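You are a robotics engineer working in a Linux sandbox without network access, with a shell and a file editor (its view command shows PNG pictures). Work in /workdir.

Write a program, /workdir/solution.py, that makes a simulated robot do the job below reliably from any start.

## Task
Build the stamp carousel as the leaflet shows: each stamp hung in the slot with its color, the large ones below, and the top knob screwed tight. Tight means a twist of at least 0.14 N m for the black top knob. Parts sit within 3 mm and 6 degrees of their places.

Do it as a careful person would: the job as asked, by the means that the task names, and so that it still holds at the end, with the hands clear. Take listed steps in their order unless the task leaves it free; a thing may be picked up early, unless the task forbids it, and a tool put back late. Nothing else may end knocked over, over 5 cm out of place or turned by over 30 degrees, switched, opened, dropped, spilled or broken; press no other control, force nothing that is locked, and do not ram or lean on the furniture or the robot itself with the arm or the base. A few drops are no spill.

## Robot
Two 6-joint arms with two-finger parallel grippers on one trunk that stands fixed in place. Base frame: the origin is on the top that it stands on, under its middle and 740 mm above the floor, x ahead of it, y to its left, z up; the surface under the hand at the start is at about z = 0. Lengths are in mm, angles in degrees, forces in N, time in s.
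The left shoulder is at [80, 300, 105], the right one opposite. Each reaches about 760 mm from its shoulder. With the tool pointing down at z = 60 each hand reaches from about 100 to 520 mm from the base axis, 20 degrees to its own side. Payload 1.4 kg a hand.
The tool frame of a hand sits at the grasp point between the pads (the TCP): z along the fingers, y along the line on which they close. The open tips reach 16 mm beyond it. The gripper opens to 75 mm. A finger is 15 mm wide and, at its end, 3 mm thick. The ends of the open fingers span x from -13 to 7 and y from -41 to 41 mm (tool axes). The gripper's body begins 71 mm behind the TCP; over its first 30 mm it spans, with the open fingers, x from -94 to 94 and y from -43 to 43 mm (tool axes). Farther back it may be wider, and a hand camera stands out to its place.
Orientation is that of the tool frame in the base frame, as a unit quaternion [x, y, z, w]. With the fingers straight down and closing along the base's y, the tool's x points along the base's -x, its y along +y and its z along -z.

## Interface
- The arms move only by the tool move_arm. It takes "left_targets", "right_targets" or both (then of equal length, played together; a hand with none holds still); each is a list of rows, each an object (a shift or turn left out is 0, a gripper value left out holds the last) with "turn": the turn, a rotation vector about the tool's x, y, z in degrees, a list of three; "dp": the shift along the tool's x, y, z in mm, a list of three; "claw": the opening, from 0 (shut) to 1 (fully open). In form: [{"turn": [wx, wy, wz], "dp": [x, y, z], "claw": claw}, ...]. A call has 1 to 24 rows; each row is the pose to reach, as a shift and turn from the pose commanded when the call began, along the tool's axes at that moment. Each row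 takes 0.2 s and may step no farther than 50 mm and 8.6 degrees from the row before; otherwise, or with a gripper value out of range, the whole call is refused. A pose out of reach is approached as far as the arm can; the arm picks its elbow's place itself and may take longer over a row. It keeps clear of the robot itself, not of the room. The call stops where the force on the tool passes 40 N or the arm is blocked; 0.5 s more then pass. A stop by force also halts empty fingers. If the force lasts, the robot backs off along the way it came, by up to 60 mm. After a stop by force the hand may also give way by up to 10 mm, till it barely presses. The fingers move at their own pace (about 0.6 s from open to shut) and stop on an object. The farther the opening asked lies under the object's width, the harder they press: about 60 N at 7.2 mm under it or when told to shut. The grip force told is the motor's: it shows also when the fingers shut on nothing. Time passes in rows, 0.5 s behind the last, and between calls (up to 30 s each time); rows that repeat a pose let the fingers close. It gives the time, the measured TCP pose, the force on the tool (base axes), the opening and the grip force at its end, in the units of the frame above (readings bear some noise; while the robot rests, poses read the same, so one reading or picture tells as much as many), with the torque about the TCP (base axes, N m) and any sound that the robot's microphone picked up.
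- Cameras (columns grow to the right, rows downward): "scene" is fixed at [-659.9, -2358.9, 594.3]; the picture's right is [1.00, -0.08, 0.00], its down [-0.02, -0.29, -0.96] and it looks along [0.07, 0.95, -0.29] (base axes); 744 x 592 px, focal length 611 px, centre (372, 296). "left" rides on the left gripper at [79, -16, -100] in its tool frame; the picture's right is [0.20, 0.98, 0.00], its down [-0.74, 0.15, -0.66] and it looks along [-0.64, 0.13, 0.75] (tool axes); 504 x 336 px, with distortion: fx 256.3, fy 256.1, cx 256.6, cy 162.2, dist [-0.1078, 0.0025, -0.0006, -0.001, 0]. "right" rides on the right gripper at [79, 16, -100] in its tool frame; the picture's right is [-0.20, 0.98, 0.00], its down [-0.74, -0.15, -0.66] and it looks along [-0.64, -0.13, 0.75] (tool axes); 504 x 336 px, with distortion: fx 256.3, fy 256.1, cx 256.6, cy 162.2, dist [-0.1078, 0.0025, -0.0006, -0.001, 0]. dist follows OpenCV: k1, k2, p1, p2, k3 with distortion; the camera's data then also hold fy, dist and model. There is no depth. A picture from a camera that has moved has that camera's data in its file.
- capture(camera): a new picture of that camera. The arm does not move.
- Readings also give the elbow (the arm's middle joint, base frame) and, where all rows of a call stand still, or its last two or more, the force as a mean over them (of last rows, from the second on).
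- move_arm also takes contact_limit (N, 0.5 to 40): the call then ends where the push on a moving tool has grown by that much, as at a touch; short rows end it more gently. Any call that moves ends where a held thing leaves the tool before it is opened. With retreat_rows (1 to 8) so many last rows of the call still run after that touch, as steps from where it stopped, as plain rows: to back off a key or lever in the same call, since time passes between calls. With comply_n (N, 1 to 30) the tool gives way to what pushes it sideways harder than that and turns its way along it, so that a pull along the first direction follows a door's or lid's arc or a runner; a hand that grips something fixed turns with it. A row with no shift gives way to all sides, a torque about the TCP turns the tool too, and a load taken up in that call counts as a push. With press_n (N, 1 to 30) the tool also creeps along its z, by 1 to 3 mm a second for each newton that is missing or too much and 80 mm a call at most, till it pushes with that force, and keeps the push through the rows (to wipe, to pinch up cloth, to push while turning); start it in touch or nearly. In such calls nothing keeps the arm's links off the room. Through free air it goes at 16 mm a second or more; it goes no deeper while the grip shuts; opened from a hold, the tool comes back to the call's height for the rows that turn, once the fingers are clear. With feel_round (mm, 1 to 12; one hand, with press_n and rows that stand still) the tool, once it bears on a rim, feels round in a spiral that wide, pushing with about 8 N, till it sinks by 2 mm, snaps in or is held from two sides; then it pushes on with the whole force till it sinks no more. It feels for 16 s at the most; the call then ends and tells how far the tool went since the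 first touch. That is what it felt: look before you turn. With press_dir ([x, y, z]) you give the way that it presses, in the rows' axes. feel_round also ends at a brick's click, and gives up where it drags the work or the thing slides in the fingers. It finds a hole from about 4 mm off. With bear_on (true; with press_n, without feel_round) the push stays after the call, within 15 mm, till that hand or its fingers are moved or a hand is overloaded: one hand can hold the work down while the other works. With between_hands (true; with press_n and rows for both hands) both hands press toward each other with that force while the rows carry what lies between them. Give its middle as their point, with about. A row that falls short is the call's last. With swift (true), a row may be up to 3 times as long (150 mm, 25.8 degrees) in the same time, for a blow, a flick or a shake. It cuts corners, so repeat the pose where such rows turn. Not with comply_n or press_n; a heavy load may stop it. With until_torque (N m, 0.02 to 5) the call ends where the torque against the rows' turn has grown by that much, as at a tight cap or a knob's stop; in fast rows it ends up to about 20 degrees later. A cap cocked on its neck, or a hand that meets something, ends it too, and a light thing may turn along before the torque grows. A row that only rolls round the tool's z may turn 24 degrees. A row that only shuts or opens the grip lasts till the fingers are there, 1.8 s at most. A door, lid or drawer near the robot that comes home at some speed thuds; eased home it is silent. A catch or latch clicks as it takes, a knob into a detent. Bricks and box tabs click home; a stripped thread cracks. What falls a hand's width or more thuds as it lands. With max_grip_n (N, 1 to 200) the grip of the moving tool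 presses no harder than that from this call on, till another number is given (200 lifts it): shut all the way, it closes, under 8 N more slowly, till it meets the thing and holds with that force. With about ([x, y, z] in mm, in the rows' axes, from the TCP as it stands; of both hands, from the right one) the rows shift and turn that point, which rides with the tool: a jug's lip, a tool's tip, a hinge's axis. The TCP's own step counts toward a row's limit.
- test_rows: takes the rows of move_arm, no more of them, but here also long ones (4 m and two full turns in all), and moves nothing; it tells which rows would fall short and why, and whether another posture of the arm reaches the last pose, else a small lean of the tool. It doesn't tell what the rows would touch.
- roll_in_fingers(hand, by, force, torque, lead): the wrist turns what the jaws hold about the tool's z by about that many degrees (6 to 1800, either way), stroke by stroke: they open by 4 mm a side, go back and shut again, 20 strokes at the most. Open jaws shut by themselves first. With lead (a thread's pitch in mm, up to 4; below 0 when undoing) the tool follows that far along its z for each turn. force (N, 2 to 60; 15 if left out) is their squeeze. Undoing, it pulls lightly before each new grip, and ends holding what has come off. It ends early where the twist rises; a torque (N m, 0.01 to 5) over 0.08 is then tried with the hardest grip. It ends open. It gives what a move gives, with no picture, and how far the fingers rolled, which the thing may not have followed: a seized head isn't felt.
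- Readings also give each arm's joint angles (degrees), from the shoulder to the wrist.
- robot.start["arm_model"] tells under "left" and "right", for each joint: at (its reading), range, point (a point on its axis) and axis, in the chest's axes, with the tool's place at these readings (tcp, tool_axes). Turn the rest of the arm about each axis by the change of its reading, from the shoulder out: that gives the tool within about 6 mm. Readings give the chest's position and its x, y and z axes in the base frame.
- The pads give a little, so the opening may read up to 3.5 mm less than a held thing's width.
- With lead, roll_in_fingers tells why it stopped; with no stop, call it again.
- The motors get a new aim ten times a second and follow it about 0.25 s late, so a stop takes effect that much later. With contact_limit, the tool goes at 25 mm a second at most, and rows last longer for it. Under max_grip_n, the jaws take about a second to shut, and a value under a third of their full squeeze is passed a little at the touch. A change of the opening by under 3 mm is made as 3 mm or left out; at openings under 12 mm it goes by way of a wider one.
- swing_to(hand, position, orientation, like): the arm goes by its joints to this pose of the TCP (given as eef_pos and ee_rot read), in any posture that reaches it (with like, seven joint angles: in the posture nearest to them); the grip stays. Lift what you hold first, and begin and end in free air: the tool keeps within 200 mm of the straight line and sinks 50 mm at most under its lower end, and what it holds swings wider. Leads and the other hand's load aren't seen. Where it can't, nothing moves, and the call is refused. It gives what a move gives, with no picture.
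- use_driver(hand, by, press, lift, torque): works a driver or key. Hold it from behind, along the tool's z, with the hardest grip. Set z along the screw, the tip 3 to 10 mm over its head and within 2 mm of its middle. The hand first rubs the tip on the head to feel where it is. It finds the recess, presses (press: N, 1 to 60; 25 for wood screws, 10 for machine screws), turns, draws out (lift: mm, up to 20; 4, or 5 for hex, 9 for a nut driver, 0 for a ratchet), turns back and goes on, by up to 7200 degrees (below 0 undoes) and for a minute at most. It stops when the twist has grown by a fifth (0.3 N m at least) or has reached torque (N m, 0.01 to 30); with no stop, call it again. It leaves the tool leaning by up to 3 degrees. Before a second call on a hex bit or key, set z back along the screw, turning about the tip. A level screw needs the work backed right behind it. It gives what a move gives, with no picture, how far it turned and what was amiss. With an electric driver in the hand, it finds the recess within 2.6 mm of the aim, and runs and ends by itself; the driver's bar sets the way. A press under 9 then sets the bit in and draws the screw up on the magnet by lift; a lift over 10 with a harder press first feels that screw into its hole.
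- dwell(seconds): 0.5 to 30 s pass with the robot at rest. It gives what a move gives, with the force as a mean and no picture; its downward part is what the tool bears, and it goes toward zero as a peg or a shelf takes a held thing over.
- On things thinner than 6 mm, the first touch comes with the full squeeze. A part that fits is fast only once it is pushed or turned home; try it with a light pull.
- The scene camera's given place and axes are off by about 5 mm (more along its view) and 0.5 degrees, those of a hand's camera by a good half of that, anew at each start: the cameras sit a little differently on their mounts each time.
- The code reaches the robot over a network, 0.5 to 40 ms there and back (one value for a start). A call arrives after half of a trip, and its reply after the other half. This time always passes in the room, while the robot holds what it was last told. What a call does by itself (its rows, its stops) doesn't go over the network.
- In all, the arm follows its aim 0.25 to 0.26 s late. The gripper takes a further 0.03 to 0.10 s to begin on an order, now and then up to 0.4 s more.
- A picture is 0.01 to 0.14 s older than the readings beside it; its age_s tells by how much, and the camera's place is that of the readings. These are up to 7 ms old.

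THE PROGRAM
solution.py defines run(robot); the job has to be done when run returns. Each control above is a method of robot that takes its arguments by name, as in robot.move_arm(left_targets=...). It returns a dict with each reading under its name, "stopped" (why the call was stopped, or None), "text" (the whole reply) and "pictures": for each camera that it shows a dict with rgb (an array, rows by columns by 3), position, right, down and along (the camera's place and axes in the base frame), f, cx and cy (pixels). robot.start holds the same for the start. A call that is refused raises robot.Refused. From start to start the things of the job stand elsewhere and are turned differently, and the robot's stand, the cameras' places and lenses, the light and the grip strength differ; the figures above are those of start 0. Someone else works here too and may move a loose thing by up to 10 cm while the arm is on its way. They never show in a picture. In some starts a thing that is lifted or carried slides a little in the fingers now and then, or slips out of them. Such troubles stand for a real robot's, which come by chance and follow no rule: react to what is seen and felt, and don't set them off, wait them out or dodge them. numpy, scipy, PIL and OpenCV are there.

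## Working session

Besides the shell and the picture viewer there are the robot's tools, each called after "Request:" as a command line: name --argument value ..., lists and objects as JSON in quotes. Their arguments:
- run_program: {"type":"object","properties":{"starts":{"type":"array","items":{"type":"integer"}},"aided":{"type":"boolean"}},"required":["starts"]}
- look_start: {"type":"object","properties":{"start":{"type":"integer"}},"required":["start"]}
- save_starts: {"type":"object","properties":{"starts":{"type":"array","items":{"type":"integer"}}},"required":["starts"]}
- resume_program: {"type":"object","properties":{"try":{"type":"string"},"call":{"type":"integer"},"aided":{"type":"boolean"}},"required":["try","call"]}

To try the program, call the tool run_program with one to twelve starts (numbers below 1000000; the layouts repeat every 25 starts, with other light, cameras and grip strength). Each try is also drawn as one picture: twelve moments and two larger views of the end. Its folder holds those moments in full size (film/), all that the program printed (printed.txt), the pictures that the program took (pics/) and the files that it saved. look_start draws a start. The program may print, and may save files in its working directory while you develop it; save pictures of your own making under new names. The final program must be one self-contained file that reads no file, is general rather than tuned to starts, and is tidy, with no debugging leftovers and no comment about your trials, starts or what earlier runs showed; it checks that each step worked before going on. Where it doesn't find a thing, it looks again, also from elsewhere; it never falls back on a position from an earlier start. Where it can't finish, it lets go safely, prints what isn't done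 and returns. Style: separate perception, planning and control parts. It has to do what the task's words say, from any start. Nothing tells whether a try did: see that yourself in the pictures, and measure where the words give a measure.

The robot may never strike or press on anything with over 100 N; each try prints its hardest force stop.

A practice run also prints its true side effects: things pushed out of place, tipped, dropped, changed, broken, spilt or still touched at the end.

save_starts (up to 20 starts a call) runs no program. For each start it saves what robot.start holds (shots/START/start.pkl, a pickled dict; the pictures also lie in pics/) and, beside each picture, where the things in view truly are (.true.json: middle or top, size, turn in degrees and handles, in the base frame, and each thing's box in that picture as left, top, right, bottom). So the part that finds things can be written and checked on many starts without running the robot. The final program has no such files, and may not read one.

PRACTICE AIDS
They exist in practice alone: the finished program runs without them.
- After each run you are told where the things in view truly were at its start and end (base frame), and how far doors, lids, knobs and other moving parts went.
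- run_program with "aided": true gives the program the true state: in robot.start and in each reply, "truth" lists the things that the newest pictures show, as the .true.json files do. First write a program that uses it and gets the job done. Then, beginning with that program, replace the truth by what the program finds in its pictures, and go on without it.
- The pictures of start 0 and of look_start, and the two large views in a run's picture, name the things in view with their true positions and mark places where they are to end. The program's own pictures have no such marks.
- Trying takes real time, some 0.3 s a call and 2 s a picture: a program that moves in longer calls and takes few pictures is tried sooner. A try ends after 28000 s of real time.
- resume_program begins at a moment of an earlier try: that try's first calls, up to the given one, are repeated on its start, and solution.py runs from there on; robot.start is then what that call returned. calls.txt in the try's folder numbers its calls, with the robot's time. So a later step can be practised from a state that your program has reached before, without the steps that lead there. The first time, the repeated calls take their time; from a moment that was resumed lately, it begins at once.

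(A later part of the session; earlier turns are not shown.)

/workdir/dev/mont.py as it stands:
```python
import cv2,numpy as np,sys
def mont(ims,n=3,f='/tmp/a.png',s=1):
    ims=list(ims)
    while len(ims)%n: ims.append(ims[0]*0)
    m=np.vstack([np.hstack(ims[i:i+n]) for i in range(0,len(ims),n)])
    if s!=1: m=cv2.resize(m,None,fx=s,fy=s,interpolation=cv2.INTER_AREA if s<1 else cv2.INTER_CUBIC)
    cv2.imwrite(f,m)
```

```bash
cd /workdir; sed -n 345,410p runs/042_start220/trace.txt | cut -c1-220; sed -n 493,520p runs/042_start220/trace.txt | cut -c1-220
```

```text
[640 p153 1292s]   release at [ -1.4  -0.3 188.1]
[642 p154 1293s]   threaded True sup 0.83 n 86 x1 [ -0.7   0.3 187.6]
[643 p154 1294s] TAKE left knob cost 0.6 tilt 33 way 0 ang 0.0 [ 285.9 -137.4    0. ]
[650 p155 1309s]   seen sup 0.01 n 88 x1 False label 0.0
[650 p155 1309s]   refind knob (125, 0.66) False [0. 0.] 0 label 0.0 lean 0 None
[650 p155 1309s]   TROUBLE the knob is not where it was
[650 p155 1309s] SEARCH knob
[650 p155 1309s]   close look [ 285.9 -137.4   20. ]
[653 p156 1313s]   refind knob (np.float64(130.0), 0.66) False [0. 0.] 0 label 0.0 lean 0 None
[653 p156 1313s]   close look [ 285.9 -137.4   20. ]
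[659 p157 1326s]   refind knob (np.float64(130.0), 0.66) True [68.3 49.6] 2 label 0.0 lean 0 None
[659 p157 1326s] TAKE right knob cost 1.8 tilt 40 way 0 ang 0.0 [354.2 -87.8   0. ]
[663 p158 1334s]   seen sup 0.88 n 98 x1 [ 0.3  0.3 -0.5  0.   0.  -0. ] label 0.0
[665 p158 1339s]   width 28.3
[667 p159 1341s]   held True sup 0.80 n 60 x7 [-0.6 -0.   0.6  5.  -0.6  0.3] label 0.0 
[667 p159 1341s] POST right knob cost 1.6 tilt 35 way 0 ang 0.0 [  0.   0. 196.]
[670 p160 1351s]   held True sup 0.95 n 59 x1 [ 0.4  1.6 -0.3 -1.3  0.4 -0.5] label 0.0 
[674 p161 1360s]   held True sup 0.92 n 59 x1 [ 0.1  0.   0.  -0.  -0.  -0. ] label 0.0 
[678 p162 1368s]   held True sup 0.92 n 60 x1 [ 0.   0.1  0.   0.3 -0.1 -2. ] label 0.0 
[682 p163 1376s]   held True sup 0.95 n 61 x1 [-0.3 -1.   0.3 -1.8  0.4 -3.4] label 0.0 
[686 p164 1384s]   held True sup 0.95 n 61 x1 [-0.   0.  -0.   0.2 -0.4 -0.1] label 0.0 
[690 p165 1392s]   held True sup 0.90 n 61 x1 [ 0.  -0.3  0.1 -0.5  0.1 -0.2] label 0.0 
[694 p166 1400s]   held True sup 0.97 n 61 x1 [-0.1  0.1 -0.   0.2 -0.1 -0.9] label 0.0 
[698 p167 1408s]   held True sup 0.95 n 60 x1 [-0.  -0.   0.  -0.2  0.2  1.5] label 0.0 
[702 p168 1416s]   held True sup 0.95 n 61 x1 [-0.1 -0.3  0.1  0.   0.1 -3.5] label 0.0 
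[706 p169 1425s]   held True sup 0.95 n 60 x1 [ 0.1  0.3 -0.1  0.3 -0.1  1.4] label 0.0 
[710 p170 1433s]   held True sup 0.92 n 61 x1 [ 0.1  0.4 -0.   0.3  0.   0.3] label 0.0 
[714 p171 1441s]   held True sup 0.93 n 61 x1 [-0.1 -0.6  0.1 -0.7  0.1  0.4] label 0.0 
[718 p172 1450s]   held True sup 0.95 n 61 x1 [ 0.1  0.2 -0.1  0.4 -0.2 -3. ] label 0.0 
[722 p173 1458s]   held True sup 0.98 n 61 x1 [-0.1  0.3 -0.1  0.3 -0.1 -1.1] label 0.0 
[726 p174 1466s]   held True sup 0.98 n 59 x1 [ 0.  -0.1  0.  -0.2 -0.1  1.5] label 0.0 
[730 p175 1475s]   held True sup 0.98 n 59 x1 [ 0.1  0.9 -0.2  0.9  0.1  0.3] label 0.0 
[734 p176 1483s]   held True sup 0.97 n 59 x1 [-0.  -0.3  0.1 -0.1 -0.2 -1.7] label 0.0 
[738 p177 1492s]   held True sup 0.92 n 60 x1 [ 0.  -0.1  0.   0.1  0.2 -1. ] label 0.0 
[742 p178 1500s]   held True sup 0.93 n 60 x1 [ 0.   0.2 -0.1  0.1  0.2 -0.5] label 0.0 
[746 p179 1508s]   held True sup 0.95 n 60 x1 [ 0.   0.4 -0.1  0.5 -0.1 -1.2] label 0.0 
[748 p179 1514s]   tapped in [  0.2   2.6 205. ]
[751 p179 1518s]   caught False [  5.2   4.6 208.2]
[753 p180 1521s]   held True sup 0.97 n 60 x1 [-0.1 -0.4  0.1 -0.8 -0.1 -0.6] label 0.0 
[757 p181 1530s]   held True sup 0.97 n 61 x1 [-0.  -0.8  0.2 -1.1  0.2 -2.8] label 0.0 
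[761 p182 1538s]   held True sup 0.97 n 61 x1 [ 0.  -0.1  0.  -0.1 -0.1  0.8] label 0.0 
[765 p183 1547s]   held True sup 0.97 n 61 x1 [-0.  -0.2  0.  -0.3 -0.2 -3.6] label 0.0 
[769 p184 1555s]   held True sup 0.95 n 59 x1 [-0.   0.9 -0.2  1.2  0.1  1.4] label 0.0 
[773 p185 1564s]   held True sup 0.95 n 61 x1 [ 0.1 -0.6  0.2 -1.   0.2 -3.3] label 0.0 
[777 p186 1573s]   held True sup 0.95 n 60 x1 [-0.1  0.5 -0.1  1.  -0.1  0.9] label 0.0 
[781 p187 1582s]   held True sup 0.98 n 60 x1 [ 0.1 -0.3  0.1 -0.8 -0.4 -0.3] label 0.0 
[785 p188 1590s]   held True sup 0.93 n 60 x1 [-0.2  0.5 -0.1  0.7 -0.1 -0.1] label 0.0 
[789 p189 1599s]   held True sup 0.95 n 59 x1 [ 0.1  0.4 -0.1  0.6  0.   0.2] label 0.0 
[793 p190 1607s]   held True sup 0.95 n 59 x1 [ 0.  -0.2  0.  -0.3  0.1  0.1] label 0.0 
[797 p191 1616s]   held True sup 0.98 n 60 x1 [ 0.  -0.6  0.1 -0.8 -0.2  2.1] label 0.0 
[801 p192 1625s]   held True sup 0.97 n 61 x1 [ 0.  -0.1  0.1 -0.3 -0.1 -0.8] label 0.0 
[805 p193 1634s]   held True sup 0.97 n 60 x1 [ 0.1  0.4 -0.1  0.8 -0.   0.4] label 0.0 
[809 p194 1642s]   held True sup 0.92 n 61 x1 [-0.   0.3 -0.1 -0.2 -0.1 -1. ] label 0.0 
[813 p195 1651s]   held True sup 0.97 n 59 x1 [ 0.1 -0.4  0.1 -0.1 -0.1 -2. ] label 0.0 
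[817 p196 1660s]   held True sup 0.95 n 60 x1 [-0.1  0.2 -0.  -0.1 -0.2  2.5] label 0.0 
[821 p197 1669s]   held True sup 0.95 n 60 x1 [ 0.1 -0.  -0.  -0.  -0.2  1.2] label 0.0 
[825 p198 1678s]   held True sup 0.97 n 59 x1 [-0.   0.2 -0.1  0.6  0.  -2.4] label 0.0 
[829 p199 1686s]   held True sup 0.97 n 59 x1 [-0.   0.7 -0.2  0.8  0.4  2.3] label 0.0 
[833 p200 1696s]   held True sup 0.97 n 59 x1 [-0.  -0.4  0.1 -1.  -0.3 -3.2] label 0.0 
[834 p200 1699s]   TROUBLE the knob did not go on the post
[834 p200 1699s] POST right knob cost 3.1 tilt 37 way 0 ang 0.0 [  0.   0. 196.]
[836 p201 1701s]   held True sup 0.97 n 59 x1 [ 0.2 -0.6  0.1 -0.4 -0.1 -0.4] label 0.0 
[840 p202 1710s]   held True sup 0.93 n 59 x1 [-0.   0.8 -0.2  0.9  0.2  0.2] label 0.0 
[844 p203 1718s]   held True sup 0.97 n 60 x1 [-0.1 -0.1  0.  -0.2 -0.1  1.6] label 0.0 
[848 p204 1725s]   held True sup 1.00 n 59 x1 [-0.  -0.   0.   0.2 -0.   1. ] label 0.0 
[852 p205 1733s]   held True sup 1.00 n 59 x1 [ 0.   0.3 -0.   0.5  0.2 -1.3] label 0.0 
[1165 p282 2362s]   held True sup 0.93 n 61 x1 [ 0.1 -0.2  0.   0.  -0.1 -1.8] label 0.0 
[1166 p282 2365s]   TROUBLE the knob did not go on the post
[1166 p282 2365s] TABLE right knob cost 4.7 tilt 36 way 0 ang 0.0 [140.  25.   0.]
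[1168 p283 2369s]   held True sup 0.93 n 61 x1 [ 1.3 -3.   1.2 -2.8 -0.7  0.8] label 0.0 
[1170 p283 2374s]   release at [-182.3   -8.7    0.3]
[1173 p284 2377s]   seen sup 0.96 n 96 x1 [-0.5  0.5 -1.6  0.   0.   0.9] label 0.0
[1174 p284 2379s] TAKE left knob cost 0.6 tilt 33 way 0 ang 0.0 [139.8  26.3   0. ]
[1180 p285 2393s]   seen sup 0.99 n 88 x1 [ 0.2  1.5 -0.2  0.   0.   0.7] label 0.0
[1182 p285 2398s]   width 28.3
[1184 p286 2400s]   held True sup 0.93 n 57 x1 [ 0.1  0.3  0.4 -0.1 -0.   0.9] label 0.0 
[1184 p286 2400s] POST left knob cost 0.2 tilt 33 way 0 ang 0.0 [  0.   0. 196.]
[1187 p287 2406s]   held True sup 0.93 n 57 x1 [ 1.7 -0.7 -0.7 -1.3 -2.5  2.7] label 0.0 
[1191 p288 2415s]   held True sup 0.89 n 54 x1 [-1.3  0.6  0.8  0.6  1.2  0.9] label 0.0 
[1195 p289 2423s]   held True sup 0.88 n 57 x1 [ 0.3 -0.1 -0.3  0.6  0.7  1.2] label 0.0 
[1199 p290 2431s]   held True sup 0.81 n 58 x1 [ 0.3 -0.3 -0.2  0.3  0.4 -0.7] label 0.0 
[1201 p290 2436s]   tapped in [  1.    0.2 206.4]
[1204 p290 2440s]   caught False [  1.6   1.6 208. ]
[1206 p291 2443s]   held True sup 0.81 n 57 x1 [ 0.6 -0.2 -0.4  0.4  0.3  0.5] label 0.0 
[1208 p291 2448s]   tapped in [ -2.6  -1.7 206.5]
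[1211 p291 2453s]   caught False [ -3.3  -2.3 207. ]
[1213 p292 2456s]   held True sup 0.86 n 59 x1 [-0.7  0.3  0.2  0.8  0.7 -0.6] label 0.0 
[1217 p293 2463s]   held True sup 0.81 n 58 x1 [-0.7  0.4  0.6 -1.1 -1.3  0.6] label 0.0 
[1221 p294 2472s]   held True sup 0.90 n 58 x1 [ 0.8 -0.4 -0.5  0.8  0.9  0.4] label 0.0 
[1225 p295 2480s]   held True sup 0.91 n 58 x1 [-0.5  0.4  0.   0.7  0.5  0.6] label 0.0 
[1227 p295 2484s]   tapped in [ -3.1   3.1 206.8]
[1230 p295 2489s]   caught False [ -2.5   3.5 207. ]
[1232 p296 2492s]   held True sup 0.90 n 59 x1 [ 0.6 -0.4 -0.1 -0.9 -0.8 -0.4] label 0.0 
[1234 p296 2497s]   tapped in [  0.2   2.9 206.8]
```

```bash
cd /workdir; cat src/m_job.py; cat src/k_control.py; cat dev/tail.py 2>/dev/null | head -150; cat mk.sh
```

```text
# ======================================================================================
# The job
# ======================================================================================

class Unfinished(Exception):
    """The job cannot go on."""


class Job(Fitter):
    LOOSE_KINDS = [kind for kind in SHAPES if kind not in WHEELS and kind != "foot"]

    def __init__(self, robot):
        super().__init__(robot)
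        self.lenses = {hand: self.look(arm, robot.start) for hand, arm in self.arms.items()}

    @property
    def stretch(self):
        """The range of y in which the kit may lie."""
        return self.scene.pose[1, 3] + np.array([-450, 560]) if self.scene.one("foot") else (-700, 1100)

    def raise_hands(self):
        for arm in self.arms.values():
            arm.synchronize()
            place = arm.pose[:3, 3]
            arm.slide(tool_pose([*place[:2], 265], heading(place - arm.model.base[:3, 3]), 33), speed=25, end="roughly")

    def look_round(self, views):
        """Adds pictures of the whole table from above, and finds the wheels and the foot on the way."""
        points = table_grid((20, 545), (-700, 1100), 26).reshape(-1, 3) + 20 * UP
        reach = {hand: np.linalg.norm(points - arm_base(hand)[:3, 3], axis=1) for hand in SIDES}
        needs = {hand: np.where(points[:, 1] * side > -60, 2.5, 1.0) * (reach[hand] > 70) * (reach[hand] < 740)
                 for hand, side in SIDES.items()}
        for hand in list(SIDES) * 3:
            arm, need, (low, high) = self.arms[hand], needs[hand], self.stretch
            need *= (points[:, 1] > low) & (points[:, 1] < high)
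            wheels = [wheel.centre for wheel in self.scene.parts if wheel.kind in WHEELS and wheel.resting]
            if hand not in self.planner.hands:
                need += sum(4.0 * (np.linalg.norm(points - wheel, axis=1) < 90) for wheel in wheels)
            space, new = self.planner.space(hand, floor=POST_TOP + 7), []
            chosen, needs[hand] = choose_lookouts(space, self.lenses[hand], points, need, 6)
            for joints in chosen:
                with suppress(Trouble):
                    if arm.opening > 2 * SHUT:
                        arm.grip(SHUT)
                    self.travel(arm, arm.model.tool(joints), "roughly")
                    new.append(self.look(arm))
            views += new
            self.scene.find_wheels(new)
            self.scene.discover(views, ["foot"], self.stretch, 0.66)

    def find_missing(self, views):
        """Finds the parts in these pictures, with a close look wherever one may be."""
        visited = []
        for attempt in range(9):
            leads = self.scene.discover(views, self.LOOSE_KINDS, self.stretch, 0.7)
            leads = [lead for lead in leads if all(np.linalg.norm(lead - old) > 45 for old in visited)]
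            if not self.scene.missing() or not leads:
                break
            visited.append(leads[0])
            for side in range(2):
                with suppress(Trouble):
                    views.append(self.look_closely(leads[0] + 30 * UP))
                    self.scene.review(views[-1])
        self.scene.discover(views, self.LOOSE_KINDS, self.stretch, 0.58)

    def survey(self, views):
        for attempt in range(2):
            self.look_round(views)
            if self.scene.one("foot"):
                self.find_missing(views)
            if not self.scene.missing():
                break
        if not all(self.scene.one(kind) for kind in ("foot", *WHEELS)):
            raise Unfinished("the foot and both wheels were not all found")
        self.scene.read_colors(views)

    def begin(self):
        views = list(self.lenses.values())
        self.scene.find_wheels(views)
        self.raise_hands()
        self.survey(views)

    def read_label(self, stamp):
        stamp.inspected += 1
        view = self.look_closely(stamp.pose[:3, 3] + 12 * UP, stamp.pose[:3, 1])
        self.confirm(view, stamp)

    def search(self, part):
        """Looks for a lost part around the place where it was last known."""
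        centre, views = part.pose[:3, 3] * [1, 1, 0] + 20 * UP, []
        for shift in [np.zeros(3)] * 2 + list(circle(110, count=5)):
            with suppress(Trouble):
                views.append(self.look_closely(centre + shift))
                self.scene.review(views[-1])
                if self.scene.refind(views[-2:], part, 130 + np.linalg.norm(shift), 0.66):
                    return
        self.look_round(views)
        if not self.scene.refind(views, part, 500, 0.66):
            part.abandoned = True
            raise Trouble(f"the {part} was not found")

    def advance(self, parts, plan):
        """Does the next thing that one of these parts needs; plan chooses among those on the table."""
        for held in filter(None, map(self.scene.held_by, self.arms.values())):
            step = plan([held]) if held in parts else Step(np.inf)
            return self.perform(step if step.cost < np.inf else self.planner.clear_away([held]))
        for part in parts:
            if part.lost:
                return self.search(part)
            if part.lying:
                parts, plan = [part], self.planner.clear_away
                break
            if not part.resting:
                return self.perform(self.planner.reseat(part)) if part.kind in STAMPS else self.inspect(part)
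            if part.kind in STAMPS and part.label < 0.6 and part.inspected < 3:
                return self.read_label(part)
        step = plan(parts)
        if step.cost == np.inf:
            step = self.planner.make_way(parts[0])
            parts[0].abandoned = step.cost == np.inf
        return self.perform(step)

    def perform(self, step):
        if step.cost == np.inf:
            raise Trouble("no hand can do the next step")
        {"take": self.take, "table": self.leave, "post": self.thread, "slot": self.hang, "turn": self.turn}[step.action](step)

    def persist(self, pending, act, patience):
        """Acts on the parts that pending lists until there are none, and tries again after trouble."""
        troubles = 0
        for attempt in range(5 * patience):
            parts = [part for part in pending() if not part.abandoned]
            if not parts or troubles > patience:
                return
            try:
                act(parts)
            except Trouble as trouble:
                print(f"Trying again: {trouble}.")
                troubles += 1
                self.planner.shun()
                for arm in self.arms.values():
                    self.notice_loss(arm)

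    def make_room(self):
        """Moves what stands too near the post, before the large wheel comes over it."""
        def pending():
            return [part for part in self.scene.parts if not part.fitted and part.kind != "large wheel"
                    and (not part.resting or self.planner.in_the_way(part))]

        self.persist(pending, lambda parts: self.advance(parts[:1], self.planner.clear_away), 8)

    def fit(self, kind, plan):
        def pending():
            return [part for part in self.scene.all_of(kind) if not part.fitted]

        self.persist(pending, lambda parts: self.advance(parts, plan), 6 + 2 * COUNTS[kind])
        if kind in self.scene.missing():
            self.survey([])
        for part in pending():
            part.abandoned = False
        self.persist(pending, lambda parts: self.advance(parts, plan), 8)
        if kind in SEATS and (pending() or kind in self.scene.missing()):
            raise Unfinished(f"the {kind} could not be fitted")

    def build(self):
        self.begin()
        for kind in SEATS:
            if kind == "large wheel":
                self.make_room()
            self.fit(kind, self.planner.thread)
            if kind in CARRIES:
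                self.fit(CARRIES[kind], self.planner.hang)
        knob = self.scene.one("knob")
        self.persist(lambda: [knob] * (not knob.tight),
                     lambda parts: self.tighten(knob) if knob.fitted else self.advance(parts, self.planner.thread), 6)

    def finish(self):
        """Puts down what is still held, clears the hands, and tells what is not done."""
        for arm in self.arms.values():
            self.persist(lambda: [part for part in [self.scene.held_by(arm)] if part],
                         lambda parts: self.leave(self.planner.clear_away(parts)), 3)
        for arm in self.arms.values():
            with suppress(Trouble):
                self.park(arm)
        undone = [f"{part} not fitted" for part in self.scene.parts if not part.fitted]
        undone += [f"{kind} not found" for kind in self.scene.missing()]
        undone += ["knob not tight"] * (not any(part.tight for part in self.scene.parts))
        print("Not done: " + ", ".join(undone) + "." if undone else "The carousel is built and its knob is tight.")


def run(robot):
    job = Job(robot)
    try:
        job.build()
    except (Unfinished, Trouble) as reason:
        print(f"Stopping: {reason}.")
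    job.finish()


# ======================================================================================
# Control: moving a soft arm precisely
# ======================================================================================

class Stopped(Trouble):
    """The robot ended a move before its last row."""


class Friction:
    """How far each joint trails its command, learned from the moves made."""

    USUAL = np.array([[0.42, 0.0, 0.0], [0.38, 0.15, -0.1], [0.45, 0.13, -0.25],
                      [0.95, 0.38, -0.05], [0.9, 0.8, 0.0], [0.7, 0.0, 0.0]])
    FIRMNESS = np.diag([2.0, 40.0, 3.0])
    SOFTNESS = np.array([0.72, 0.72, 0.72, 5.7, 5.7, 5.7])

    def __init__(self):
        self.normal = np.tile(self.FIRMNESS, (6, 1, 1))
        self.moment = self.USUAL @ self.FIRMNESS
        self.terms = self.USUAL.copy()
        self.payload = 0.0

    def band(self, joints):
        """The middle and half the width of the range of commands at which a joint stays put."""
        sag = self.SOFTNESS * gravity_load(joints, 0, self.payload)
        return self.terms[:, 2] - sag, self.terms[:, 0] + self.terms[:, 1] * abs(gravity_load(joints))

    def learn(self, joints, short, sense):
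        """Takes in by how much the joints that moved in this sense fell short."""
        causes = np.stack([sense, sense * abs(gravity_load(joints)), np.ones(6)], 1)
        causes *= ((sense != 0) & (abs(short) < 0.7))[:, None]
        self.normal += causes[:, :, None] * causes[:, None]
        self.moment += causes * (np.sum(causes * self.terms, 1) + short)[:, None]
        self.terms = np.linalg.solve(self.normal, self.moment[..., None])[..., 0]


def paced(path, speed, ease):
    """Rows along a path of joints, about speed mm each; with ease they die down at the end."""
    steps = np.maximum(np.linalg.norm(np.diff(links(path)[1][:, :3, 3], axis=0), axis=1),
                       5 * abs(np.diff(path, axis=0)).max(1))
    length = np.r_[0, np.cumsum(steps + 1e-6)]
    places, step = [0.0], 0.0
    while places[-1] < length[-1]:
        left = length[-1] - places[-1]
        step = min(speed, step + 14, 0.42 * left + 0.25 if ease else 0.6 * left + 5)
        places.append(places[-1] + step)
    return np.stack([np.interp(places[1:], length, joint) for joint in path.T], 1)


class Arm:
    """One arm: its readings, its model and the moves that it can make."""

    ROWS, ROW_SHIFT, ROW_TURN = 24, 48.0, 8.3

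    def __init__(self, robot, hand, model):
        self.robot, self.hand, self.model = robot, hand, model
        self.friction = Friction()
        self.claw, self.sense = 1.0, np.zeros(6)
        self._read(robot.start)
        self.command = self.joints.copy()

    def _read(self, reply):
        """Takes the joints from all that tells about them: their own readings and the tool's pose."""
        angles, side = reply[f"{self.hand}_joint angles"], -SIDES[self.hand]
        joints = np.array([side * angles[0], angles[1], angles[3], angles[4], side * (angles[5] - 90),
                           side * angles[6]])
        told = frame(Rotation.from_quat(reply[f"{self.hand}_ee_rot"]).as_matrix(), reply[f"{self.hand}_eef_pos"])
        misses = to_twist(inverse(arm_base(self.hand) @ links(joints + 0.01 * np.eye(7, 6, -1))[1]) @ told)
        slope = (misses[0] - misses[1:]).T / 0.01
        self.joints = joints + np.linalg.solve(slope.T @ slope + 2.5 * np.eye(6), slope.T @ misses[0])
        self.opening = reply[f"{self.hand}_width"]
        self.torque = reply[f"{self.hand}_wrist_torque"][2]

    @property
    def pose(self):
        return self.model.tool(self.joints, self.sense)

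    @property
    def strain(self):
        """Each joint's push as a share of its friction: beyond 1, something holds it back."""
        middle, half = self.friction.band(self.joints)
        return (self.command - self.joints - middle) / half

    def synchronize(self):
        """Makes the robot's commanded pose a known one, where the arm is."""
        self.command = np.clip(self.joints + self.friction.band(self.joints)[0], JOINT_LOW + 1, JOINT_HIGH - 1)
        pose = arm_base(self.hand) @ links(self.command)[1]
        try:
            self._read(self.robot.swing_to(hand=self.hand, position=pose[:3, 3].tolist(),
                                           orientation=Rotation.from_matrix(pose[:3, :3]).as_quat().tolist()))
        except self.robot.Refused:
            self.command = self.joints.copy()

    def _rows(self, commands):
        steps = to_twist(inverse(links(self.command)[1]) @ links(commands)[1])
        return {f"{self.hand}_targets": [{"dp": step[:3].tolist(), "turn": step[3:].tolist(), "claw": self.claw}
                                         for step in steps]}

    def send(self, commands, **options):
        """Plays these joint commands, a row for each, and more where a step is too long for one."""
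        rows = [self.command]
        for command in np.clip(commands, JOINT_LOW + 0.3, JOINT_HIGH - 0.3):
            shift, turn = gap(*links([rows[-1], command])[1])
            count = int(1.05 * max(shift / self.ROW_SHIFT, turn / self.ROW_TURN)) + 1
            rows.extend(np.linspace(rows[-1], command, count + 1)[1:])
        for end in range(len(rows), 1, -self.ROWS)[::-1]:
            batch = rows[max(end - self.ROWS, 1):end]
            try:
                reply = self.robot.move_arm(**self._rows(batch), **options)
            except self.robot.Refused as refusal:
                raise Stopped(refusal) from None
            self._read(reply)
            self.command = batch[-1]
            hindrance = reply["stopped"] or next((reply[key] for key in reply if "out of reach" in key), None)
            if hindrance:
                self.synchronize()
                raise Stopped(hindrance)

    def _leading(self, rows):
        """Commands that are ahead of these joints by their friction, and the way each pushes at the end."""
        pushes = [np.clip(self.strain, -1, 1)]
        for move in np.diff(rows, axis=0, prepend=[self.joints]):
            pushes.append(np.clip(pushes[-1] + move / 0.2, -1, 1))
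            self.sense = np.clip(self.sense + move / 0.2, -1, 1)
        middle, half = self.friction.band(rows)
        return rows + middle + half * pushes[1:], pushes[-1]

    def push_through(self, rows, **options):
        """Plays these joints, a row for each, and keeps pushing at the end."""
        self.send(self._leading(rows)[0], **options)

    def relax(self):
        self.send([self.joints + self.friction.band(self.joints)[0]])

    def follow(self, path, speed=38.0, end="rest"):
        """Leads the joints along the path.

        It ends at "rest", eased in with the joints relaxed, the same after a "touch" that may
        have held it back, still pushing ("push"), or just "roughly".
        """
        eased = end in ("rest", "touch")
        rows = paced(np.vstack([self.joints, path]), speed, eased)
        slid = abs(rows[-1] - np.vstack([self.joints, rows])[-9:][0]) > 0.7
        commands, push = self._leading(rows)
        if eased:
            commands = np.vstack([commands, commands[-1] - np.outer([0, 0.5, 1], self.friction.band(rows[-1])[1] * push)])
        self.send(commands)
        if end == "rest":
            self.friction.learn(self.joints, rows[-1] - self.joints, np.rint(push) * slid)

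    def joints_along(self, poses):
        """The readings at which the tool is at these poses, when it comes there along them."""
        moves = np.diff(self.model.joints(poses), axis=0, prepend=[self.model.joints(self.pose)])
        path = self.model.joints(poses, np.clip(self.sense + np.cumsum(moves, 0) / 0.2, -1, 1))
        if joint_room(path).min() < 0:
            raise Trouble("out of reach")
        return path

    def slide(self, *poses, speed=10.0, end="rest"):
        """Moves the tool through the poses on straight lines."""
        lines = [between(a, b, np.linspace(0, 1, int(sum(gap(a, b)) / 8) + 2)[1:])
                 for a, b in zip((self.pose,) + poses, poses)]
        self.follow(self.joints_along(np.concatenate(lines)), speed, end)

    def grip(self, opening, force=200):
        self.claw = float(np.clip(opening / FULL_OPENING, 0, 1))
        self.send([self.command], max_grip_n=force)


# ---- development tail ----
import pickle as _pk, time as _tm, os as _os, sys as _sys
np.set_printoptions(precision=1, suppress=True, linewidth=170)
class _Rec:
    def __init__(s, robot): s._r = robot; s.start = robot.start; s.Refused = robot.Refused; s.n = 0; s.pics = 0; s.clock = 0; s.truth = {}; s.pairs = {}
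    def __getattr__(s, n):
        if n.startswith('__'): raise AttributeError(n)
        def f(**k):
            r = getattr(s._r, n)(**k); s.n += 1; s.pics += n == 'capture'; s.clock = r.get('clock', s.clock)
            now = {t['name']: t for t in r.get('truth') or []}; s.truth.update(now)
            for name, t in now.items():
                w = now.get(name.split()[0] + ' stamp wheel')
                if w and name.endswith('stamp'): s.pairs[name] = (t, w)
            if r.get('stopped'): _log('   STOP', r['stopped'][:150])
            snd = {x: r[x] for x in r if 'sound' in x or 'heard' in x}
            if snd: _log('   SOUND', snd)
            return r
        return f
    def __getstate__(s): return {}
_R = None; _F = open('trace.txt', 'w')
def _log(*a): print(f'[{_R.n} p{_R.pics} {_R.clock:.0f}s]', *a, file=_F, flush=True)
def _wrap(cls, name, pre=None, post=None):
    f = getattr(cls, name)
    def g(s, *a, **k):
        if pre: pre(s, *a, **k)
        r = f(s, *a, **k)
        if post: post(r, s, *a, **k)
        return r
    setattr(cls, name, g)
def _tilt(g): return np.arctan2(-g[2, 0], -g[2, 2]) / RAD
def _state(job):
    lenses, job.lenses = job.lenses, {h: copy.copy(v) for h, v in job.lenses.items()}
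    for v in job.lenses.values(): v.rgb = v.light = None
    _os.makedirs('st', exist_ok=True); _pk.dump(job, open(f'st/{_R.n}.pkl', 'wb')); job.lenses = lenses
_wrap(Job, 'advance', lambda s, *a: _state(s)); _wrap(Job, 'tighten', lambda s, *a: _state(s))
_wrap(Job, 'perform', lambda s, st: _log(st.action.upper(), st.hand, st.part, f'cost {st.cost:.1f}', '' if st.grasp is None else f'tilt {_tilt(st.grasp):.0f} way {st.way} ang {st.angle}', '' if st.pose is None else st.pose[:3, 3]))
_wrap(Job, 'look_round', None, lambda r, s, v: _log('round', len(v), s.planner.hands, [(str(p), p.pose[:2, 3]) for p in s.scene.parts]))
_wrap(Planner, 'side_look', None, lambda r, s, p: _log('  side look', r[0], f'tilt {_tilt(r[1]):.0f} aside {wrap(heading(-r[1][:3, 2]) - s.slot_heading(p)):.0f}'))
_wrap(Job, 'look_closely', lambda s, p, f=None: _log('  close look', p))
_wrap(Job, 'survey', None, lambda r, s, v: _log('SURVEY', *[f'{p}{p.pose[:2, 3].round()}{yaw_of(p.pose):.0f}/{p.label:.1f}' for p in s.scene.parts], s.scene.missing()))
for _n in ('read_label', 'search', 'inspect'): _wrap(Job, _n, lambda s, p, _n=_n: _log(_n.upper(), p))
_wrap(Job, 'close_on', None, lambda r, s, a, p, pose: _log('  width', a.opening))
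_wrap(Job, 'look_at_slot', None, lambda r, s, a, p, *o: _log('  slot', r))
_wrap(Job, 'is_caught', lambda s, a, p: _log('  tapped in', p.pose[:3, 3] - s.scene.pose[:3, 3]), lambda r, s, a, p: _log('  caught', r, p.pose[:3, 3] - s.scene.pose[:3, 3]))
_wrap(Job, 'takes_thread', None, lambda r, s, a, p: _log('  thread holds', r, p.pose[:3, 3] - s.scene.pose[:3, 3]))
_wrap(Job, 'lower', None, lambda r, s, a, p, l: _log('  lowered', p.pose[:3, 3] - s.scene.pose[:3, 3], l))
_wrap(Job, 'screw', None, lambda r, s, a, k, *x: _log('  screw', r, k.pose[:3, 3] - s.scene.pose[:3, 3], a.torque))
_wrap(Job, 'twist_harder', None, lambda r, s, a, k, idle: _log('  twist', r, idle))
_wrap(Job, 'release', lambda s, a, o: _log('  release at', s.scene.held_by(a).pose[:3, 3] - s.scene.pose[:3, 3]))
_wrap(Planner, 'shun', lambda s: _sys.exc_info()[1] and _log('  TROUBLE', _sys.exc_info()[1]))
_fits = []
_fs = fit_shape
def fit_shape(*a, **k):
    r = _fs(*a, **k); _fits.append(r); del _fits[:-20]; return r
def _best(): return f'sup {max((f.support for f in _fits), default=0):.2f} n {_fits[-1].samples if _fits else 0} x{len(_fits)}'
def _held(s, v, p, *a): _fits.clear(); s._o = p.place.offset
_wrap(Scene, 'measure_held', _held, lambda r, s, v, p, *a: _log('  held', r, _best(), to_twist(inverse(s._o) @ p.place.offset), f'label {p.label:.1f}', _err(p)))
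_wrap(Scene, 'measure', lambda *a: _fits.clear(), lambda r, s, v, p: _log('  seen', _best(), r is not None and to_twist(inverse(p.pose) @ r), f'label {p.label:.1f}'))
_wrap(Scene, 'measure_wheel', _held, lambda r, s, v, p: _log('  wheel', r, _best(), p.place.offset[:3, 3], f'yaw {yaw_of(p.pose):.1f} lean {lean_of(p.pose):.1f}'))
_wrap(Scene, 'measure_hung', lambda *a: _fits.clear(), lambda r, s, v, p: _log('  hung', r, _best(), s.miss_of(p), _hungerr(s, p)))
_wrap(Scene, 'measure_threaded', lambda *a: _fits.clear(), lambda r, s, v, p: _log('  threaded', r, _best(), p.place.offset[:3, 3]))
_wrap(Scene, 'refind', lambda s, v, p, *a: setattr(s, '_p', p.pose), lambda r, s, v, p, *a: _log('  refind', p, a, r, (p.pose - s._p)[:2, 3], f'{wrap(yaw_of(p.pose) - yaw_of(s._p)):.0f} label {p.label:.1f} lean {lean_of(p.pose):.0f}', (_true(p) or {}).get('tilt')))
_wrap(Scene, 'discover', None, lambda r, s, v, kinds, st, least: len(kinds) > 1 and _log('  discover', len(v), least, s.missing(), [x[:2].round() for x in r[:3]]))
def _true(p):
    n = {'large wheel': 'large stamp wheel', 'small wheel': 'small stamp wheel'}.get(p.kind, str(p))
    return _R.truth.get(n) or next((t for k, t in _R.truth.items() if all(w in k for w in str(p).split())), None)
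def _slid(r, a, *poses, speed=10, end='rest'):
    if VERBOSE:
        job = _JOB[0]; p = job.scene.held_by(a)
        _log('     slide', end, 'miss', (a.pose - poses[-1])[:3, 3], 'part', p and (p.pose - job.scene.pose)[:3, 3], 'strain', a.strain)
_wrap(Arm, 'slide', None, _slid)
_JOB = []
_wrap(Job, "build", lambda s: _JOB.append(s))
def _halt(s, *a):
    if UNTIL and _R.n > UNTIL: raise SystemExit
_wrap(Job, 'advance', _halt)
VERBOSE = _os.path.exists('/workdir/dev/VERBOSE'); UNTIL = int(open('/workdir/dev/UNTIL').read()) if _os.path.exists('/workdir/dev/UNTIL') else 0
def _err(p):
    t = _true(p)
    return f"yawerr {wrap(yaw_of(p.pose) - t['yaw']):.0f} lean {lean_of(p.pose):.0f}/{t['tilt']}" if t and p.kind in STAMPS else ''
def _hungerr(s, p):
    t, w = _true(p), _true(s.wheel_for(p))
    if not (t and w): return ''
    d = np.subtract(t['centre'], w['centre']); n = WHEELS[s.wheel_for(p).kind]
    return f"TRUE yaw {wrap(t['yaw'] - 90 - w['yaw'], 360 / n[1]):.0f} out {np.hypot(*d[:2]) - n[0] + SEAT_INSET:.1f}"
_REC = []
_DROPS = open('/workdir/dev/DROP').read().split(',') if _os.path.exists('/workdir/dev/DROP') else []
def _drop(r, s, st):
    k = next((d for d in _DROPS if d.strip() in str(st.part)), None)
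    if k and lean_of(st.pose) < 45:
        _DROPS.remove(k); a = s.arms[st.hand]; rng = np.random.default_rng(_R.n)
        try: a.slide(a.pose @ frame(rot(0, rng.uniform(-20, 20)) @ rot(1, rng.choice([-15, 20]))))
        except Trouble: pass
        _log('DROP', st.part); s.release(a, 50); raise Trouble('dropped')
_wrap(Job, 'take', None, _drop)
def _verdict(job):
    T = dict(_R.truth); T.update({t['name']: t for t in _R.capture(camera='scene').get('truth') or []}); out = []
    if not T: return
    base = T['large stamp wheel']['centre']
    for n, z in (('long wooden sleeve', 50.5), ('large stamp wheel', 98), ('short wooden sleeve', 135.5), ('small stamp wheel', 173), ('brass collar', 192), ('black top knob', 211.5)):
        if n not in T: out.append('?' + n); continue
        d = np.subtract(T[n]['centre'], [*base[:2], z])
        if np.linalg.norm(d) > 2.5: out.append(f'!{n} {d}')
    for p in job.scene.parts:
        if p.kind in STAMPS:
            if str(p) not in _R.pairs: out.append('?' + str(p)); continue
            t, tw = _R.pairs[str(p)]; n = WHEELS[job.scene.wheel_for(p).kind]
            d = np.subtract(t['centre'], tw['centre']); a = heading(d) - tw['yaw']; a -= wrap(a, 360 / n[1])
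            y = wrap(t['yaw'] - 90 - tw['yaw'] - a); o = np.hypot(*d[:2]) - n[0] + SEAT_INSET
            out.append(('!' + str(p) + ' ' if abs(y) > 6 or abs(o) > 3 else '') + f"{y:.0f}/{o:.1f}/{p.color[:2]}{a % 360 * n[1] / 360:.0f}")
    print('VERDICT', ' '.join(out))
_wrap(Job, 'finish', None, lambda r, s: _verdict(s))
def _look(r, s, arm, reply=None): r.index = _R.pics if reply is None else 0; r.opening = arm.opening; r.truth = dict(_R.truth); _pk.dump((r.index, arm.hand, r.joints, r.sense, r.opening, r.truth), open('views.pkl', 'ab'))
_wrap(Hands, 'look', None, _look)
def _record(name):
    def pre(s, v, p, *a):
        kept, s.map.sightings = s.map.sightings, []
        shapes = [q.shape for q in s.parts]
        for q in s.parts: q.shape = None
        with open('rec.pkl', 'ab') as f: _pk.dump((name, v.index, v.model.hand, v.joints, v.sense, v.opening, s, s.parts.index(p), bool(a and a[0]), v.truth), f)
        s.map.sightings = kept
        for q, sh in zip(s.parts, shapes): q.shape = sh
    _wrap(Scene, name, pre)
for _n in ('measure_held', 'measure_wheel', 'measure_hung', 'measure', 'measure_threaded'): _record(_n)
_run = run
def run(robot):
    global _R
    _R = _Rec(robot); t0 = _tm.time()
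    try:
        if RESUME:
            job = _pk.load(open(RESUME, 'rb')); job.robot = _R; _R.n = int(_os.path.basename(RESUME)[:-4])
            for a in job.arms.values(): a.robot = _R
            for p in job.scene.parts: p.__dict__.setdefault('taken', [])
            job.__dict__.setdefault('active', None); job.planner.__dict__.setdefault('wanted', None); _JOB.append(job)
            Job.begin = lambda s: None
            if not job.scene.one('large wheel').resting: Job.make_room = lambda s: None
            try: job.build()
            except (Unfinished, Trouble) as reason: print(f"Stopping: {reason}.")
            job.finish()
        else: _run(_R)
    except SystemExit: pass
    except Exception:
        import traceback; open('crash.txt', 'w').write(traceback.format_exc()); print('CRASH', *traceback.format_exc().splitlines()[-4:])
    finally: print(f'calls {_R.n} pics {_R.pics} clock {_R.clock:.0f} real {_tm.time() - t0:.0f} cpu {_tm.process_time():.0f}')
#!/bin/bash
# mk.sh final | dev [resume.pkl]
cd /workdir
if [ "$1" = final ]; then cat src/[a-y]_*.py > solution.py; exit; fi
cat src/[a-y]_*.py dev/tail.py > dev/sol.py
echo "RESUME = ${2:+'$2'}${2:+ or }None" >> dev/sol.py

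printf 'import sys\nsys.path.insert(0, "/workdir/dev")\nfrom sol import run\n' > solution.py
```

```bash
cd /workdir; sed -n 520,560p runs/042_start220/trace.txt | cut -c1-200; grep -n "tapped\|caught\|holds" runs/042_start220/trace.txt | cut -c1-120; ls runs/042_start220; ls runs/042_start220/pics | sed -n 315,330p; cat dev/k1.py; cat dev/lib.py
```

```text
[1234 p296 2497s]   tapped in [  0.2   2.9 206.8]
[1237 p296 2501s]   caught False [ -1.    4.5 207. ]
[1239 p297 2504s]   held True sup 0.88 n 59 x1 [-0.4  0.2 -0.   1.   0.8 -0.4] label 0.0 
[1243 p298 2512s]   held True sup 0.93 n 58 x1 [-0.1  0.1  0.5 -1.7 -1.7  0.3] label 0.0 
[1247 p299 2520s]   held True sup 0.85 n 59 x1 [ 0.4 -0.3 -0.4  0.2  0.8 -1.3] label 0.0 
[1251 p300 2528s]   held True sup 0.86 n 58 x1 [ 0.3 -0.1 -0.3  0.3  0.7  1.2] label 0.0 
[1255 p301 2536s]   held True sup 0.81 n 59 x1 [-0.5  0.2  0.2  0.3 -0.3 -1.1] label 0.0 
[1259 p302 2544s]   held True sup 0.89 n 57 x1 [-0.4  0.3  0.1  1.2  0.9  0.3] label 0.0 
[1263 p303 2553s]   held True sup 0.90 n 58 x1 [-0.2  0.   0.5 -1.6 -1.6  1.3] label 0.0 
[1267 p304 2561s]   held True sup 0.90 n 58 x1 [ 0.2 -0.  -0.4  0.7  0.8  0.5] label 0.0 
[1271 p305 2570s]   held True sup 0.86 n 59 x1 [ 0.5 -0.3 -0.2 -0.4 -0.2 -0.7] label 0.0 
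[1273 p305 2575s]   tapped in [ -4.7  -2.4 206.6]
[1276 p305 2579s]   caught False [ -4.7  -2.9 207.4]
[1278 p306 2582s]   held True sup 0.92 n 59 x1 [ 0.2 -0.1 -0.1 -0.2 -0.  -0.7] label 0.0 
[1280 p306 2587s]   tapped in [ -6.    2.1 206.6]
[1283 p306 2591s]   caught False [ -5.2   1.9 208. ]
[1285 p307 2594s]   held True sup 0.95 n 58 x1 [-0.4  0.2 -0.   1.3  0.9 -0.2] label 0.0 
[1289 p308 2602s]   held True sup 0.96 n 57 x1 [ 0.1 -0.   0.4 -1.7 -2.  -0.7] label 0.0 
[1293 p309 2611s]   held True sup 0.86 n 59 x1 [ 0.  -0.  -0.4  0.9  1.5  2.1] label 0.0 
[1295 p309 2616s]   tapped in [ -3.   -4.9 206.7]
[1298 p309 2621s]   caught False [ -4.4  -4.9 207.8]
[1300 p310 2624s]   held True sup 0.91 n 58 x1 [-0.1 -0.   0.1 -0.4 -0.2 -0.1] label 0.0 
[1304 p311 2632s]   held True sup 0.88 n 59 x1 [ 0.2 -0.1 -0.1  0.   0.1  0.1] label 0.0 
[1306 p311 2637s]   tapped in [ -2.5  -1.6 206.7]
[1309 p311 2641s]   caught False [ -3.1  -2.4 207.3]
[1311 p312 2644s]   held True sup 0.95 n 59 x1 [-0.5  0.2  0.1  0.3  0.3 -0.7] label 0.0 
[1315 p313 2652s]   held True sup 0.81 n 57 x1 [-0.1  0.   0.4 -1.4 -1.8 -1. ] label 0.0 
[1319 p314 2660s]   held True sup 0.90 n 58 x1 [ 0.5 -0.2 -0.5  1.1  1.2 -0.6] label 0.0 
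[1323 p315 2669s]   held True sup 0.89 n 57 x1 [-0.2  0.4  0.3 -0.2 -0.7  0.1] label 0.0 
[1327 p316 2677s]   held True sup 0.88 n 59 x1 [-0.2 -0.3 -0.2  0.8  1.4 -0. ] label 0.0 
[1331 p317 2685s]   held True sup 0.81 n 58 x1 [ 0.2 -0.  -0.  -0.5 -0.5  0.3] label 0.0 
[1335 p318 2692s]   held True sup 0.85 n 59 x1 [-0.1  0.2  0.1  0.1  0.2 -0. ] label 0.0 
[1339 p319 2700s]   held True sup 0.90 n 59 x1 [ 0.4 -0.4 -0.3 -0.  -0.3 -0.4] label 0.0 
[1341 p319 2705s]   tapped in [ -4.8   5.1 206.5]
[1344 p319 2710s]   caught False [ -5.6   5.1 206.8]
[1346 p320 2713s]   held True sup 0.86 n 58 x1 [ 0.1 -0.  -0.  -0.   0.1  0.5] label 0.0 
[1350 p321 2721s]   held True sup 0.86 n 58 x1 [-0.6  0.2  0.2 -0.1 -0.  -0.5] label 0.0 
[1354 p322 2729s]   held True sup 0.88 n 59 x1 [ 0.2 -0.  -0.2  0.9  1.1  1.2] label 0.0 
[1358 p323 2737s]   held True sup 0.98 n 59 x1 [-0.2  0.1  0.3 -1.  -1.2 -0.9] label 0.0 
[1362 p324 2746s]   held True sup 0.86 n 58 x1 [ 0.2 -0.1 -0.1  0.2 -0.2  0.8] label 0.0 
[1364 p324 2751s]   tapped in [  0.8  -0.1 203.4]
16:[119 p37 267s]   tapped in [ -0.7   1.3 200. ]
17:[122 p37 271s]   caught True [ -1.1  -0.4 201.3]
36:[166 p46 368s]   tapped in [ -1.6   0.  197.8]
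37:[169 p46 373s]   caught True [ -1.5   0.  197.4]
204:[415 p103 860s]   tapped in [ -1.7  -0.5 200. ]
205:[418 p103 864s]   caught True [ -0.8   0.  201. ]
216:[441 p108 908s]   tapped in [  0.    0.1 198.3]
217:[444 p108 912s]   caught True [ -0.7   0.6 197.6]
341:[635 p152 1285s]   tapped in [ -2.8   0.7 199.3]
342:[638 p152 1290s]   caught True [ -1.7  -0.4 199.3]
381:[748 p179 1514s]   tapped in [  0.2   2.6 205. ]
382:[751 p179 1518s]   caught False [  5.2   4.6 208.2]
411:[854 p205 1738s]   tapped in [  0.6   3.2 206.7]
412:[857 p205 1742s]   caught False [  4.4   2.2 207.8]
490:[1156 p280 2346s]   tapped in [ -9.6  -3.  202.5]
491:[1159 p280 2351s]   caught False [-11.4  -4.3 202.9]
508:[1201 p290 2436s]   tapped in [  1.    0.2 206.4]
509:[1204 p290 2440s]   caught False [  1.6   1.6 208. ]
511:[1208 p291 2448s]   tapped in [ -2.6  -1.7 206.5]
512:[1211 p291 2453s]   caught False [ -3.3  -2.3 207. ]
517:[1227 p295 2484s]   tapped in [ -3.1   3.1 206.8]
518:[1230 p295 2489s]   caught False [ -2.5   3.5 207. ]
520:[1234 p296 2497s]   tapped in [  0.2   2.9 206.8]
521:[1237 p296 2501s]   caught False [ -1.    4.5 207. ]
531:[1273 p305 2575s]   tapped in [ -4.7  -2.4 206.6]
532:[1276 p305 2579s]   caught False [ -4.7  -2.9 207.4]
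534:[1280 p306 2587s]   tapped in [ -6.    2.1 206.6]
535:[1283 p306 2591s]   caught False [ -5.2   1.9 208. ]
539:[1295 p309 2616s]   tapped in [ -3.   -4.9 206.7]
540:[1298 p309 2621s]   caught False [ -4.4  -4.9 207.8]
543:[1306 p311 2637s]   tapped in [ -2.5  -1.6 206.7]
544:[1309 p311 2641s]   caught False [ -3.1  -2.4 207.3]
553:[1341 p319 2705s]   tapped in [ -4.8   5.1 206.5]
554:[1344 p319 2710s]   caught False [ -5.6   5.1 206.8]
560:[1364 p324 2751s]   tapped in [  0.8  -0.1 203.4]
561:[1367 p324 2755s]   caught True [  0.9   0.2 203.8]
563:[1370 p324 2761s]   thread holds True [  0.2  -0.2 203.8]
calls.txt
film
film.png
pics
printed.txt
rec.pkl
solution.py
st
trace.txt
views.pkl
1579_left.json
1579_left.png
1587_left.json
1587_left.png
1596_left.json
1596_left.png
1605_left.json
1605_left.png
1614_left.json
1614_left.png
1623_left.json
1623_left.png
1632_left.json
1632_left.png
1641_left.json
1641_left.png
from lib import *
run='/workdir/runs/'+sys.argv[1]; a,b=int(sys.argv[2]),int(sys.argv[3])
ims=[cv2.rotate(np.ascontiguousarray(picture(run,i)['rgb'][...,::-1]),cv2.ROTATE_180) for i in range(a,b+1)]
sheet(ims,3)
f=open(run+'/views.pkl','rb')
while True:
    try: index,hand,joints,sense,opening,truth=pickle.load(f)
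    except EOFError: break
    if a<=index<=b:
        t=truth.get(sys.argv[4]); w=truth.get('large stamp wheel')
        print(index,hand,t and (np.subtract(t['centre'],[*w['centre'][:2],0]),t.get('tilt'),t.get('yaw')))
import glob,pickle,os,sys
import numpy as np
np.set_printoptions(precision=2,suppress=True,linewidth=170)
for _f in sorted(glob.glob('/workdir/src/[a-y]_*.py')): exec(compile(open(_f).read(),_f,'exec'))
from mont import mont
def draw(view,items,box=None,s=4,flip=True):
    im=np.clip((view.rgb[...,::-1]/255)**.8*255,0,255).astype(np.uint8)
    if box is None: x0,y0,w,h=0,0,504,336
    else: x0,y0,w,h=[int(b) for b in box]
    im=cv2.warpAffine(im,np.array([[s,0,-x0*s],[0,s,-y0*s]],float),(int(w*s),int(h*s)),flags=cv2.INTER_CUBIC)
    for shape,pose,col in items:
        for p in outline(view,shape,pose).pixels:
            cv2.circle(im,tuple(np.rint((p-[x0,y0])*s*16).astype(int)),16 if s>2 else 6,col,-1,cv2.LINE_AA,4)
    return cv2.rotate(im,cv2.ROTATE_180) if flip else im
def around(view,shape,pose,size=330,pad=10):
    p=np.concatenate([view.project(apply(pose,s.points)) for s in shape.solids+shape.marks]); c=(p.min(0)+p.max(0))/2; w=int((p.max(0)-p.min(0)).max()+2*pad)
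    return cv2.resize(draw(view,[(shape,pose,(255,255,0))],(c[0]-w/2,c[1]-w/2,w,w),size/w),(size,size))
def load(start,run='018'):
    D,T=pickle.load(open(f'/workdir/runs/{run}_start{start}/survey.pkl','rb')); M=Map()
    V=[View(d['picture'],M.models[d['hand']],d['joints'],d['sense'],d['opening']) for d in D]
    return M,V,T
def sheet(ims,cols,name='/tmp/a.png'):
    ims=list(ims)
    while len(ims)%cols: ims.append(np.zeros_like(ims[0]))
    cv2.imwrite(name,np.vstack([np.hstack(ims[i:i+cols]) for i in range(0,len(ims),cols)]))
class _Rec: pass
sys.modules['sol']=sys.modules[__name__]
def picture(run,index):
    import json
    fs=[f for f in sorted(glob.glob(run+'/pics/*.png'),key=lambda f:int(f.split('/')[-1].split('_')[0])) if not f.split('/')[-1].startswith('000')]
    f=fs[index-1]; d=json.load(open(f[:-3]+'json')); d['rgb']=cv2.imread(f)[...,::-1]; return d
def records(pattern,names=None):
    for run in sorted(glob.glob(f'/workdir/runs/{pattern}')):
        if not os.path.exists(run+'/rec.pkl'): continue
        f=open(run+'/rec.pkl','rb')
        while True:
            try: name,index,hand,joints,sense,opening,S,k,flag,truth=pickle.load(f)
            except EOFError: break
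            if names and name not in names: continue
            for q in S.parts: q.shape=SHAPES[q.kind]
            yield dict(run=run,name=name,index=index,S=S,part=S.parts[k],flag=flag,truth=truth,view=lambda a=(run,index),b=(S.map.models[hand],joints,sense,opening):View(picture(*a),*b))
def true_of(T,p):
    n={'large wheel':'large stamp wheel','small wheel':'small stamp wheel'}.get(p.kind,str(p))
    return T.get(n) or next((t for k,t in T.items() if all(w in k for w in str(p).split())),None)
def views_of(run, models):
    f = open(run + '/views.pkl', 'rb'); out = []
    while True:
        try: index, hand, joints, sense, opening, truth = pickle.load(f)
        except EOFError: return out
        if index: pic = picture(run, index)
        else:
            import json; pic = json.load(open(f'{run}/pics/000_{hand}.json')); pic['rgb'] = cv2.imread(f'{run}/pics/000_{hand}.png')[..., ::-1]
        v = View(pic, models[hand], joints, sense, opening); v.truth, v.index = truth, index; out.append(v)
```

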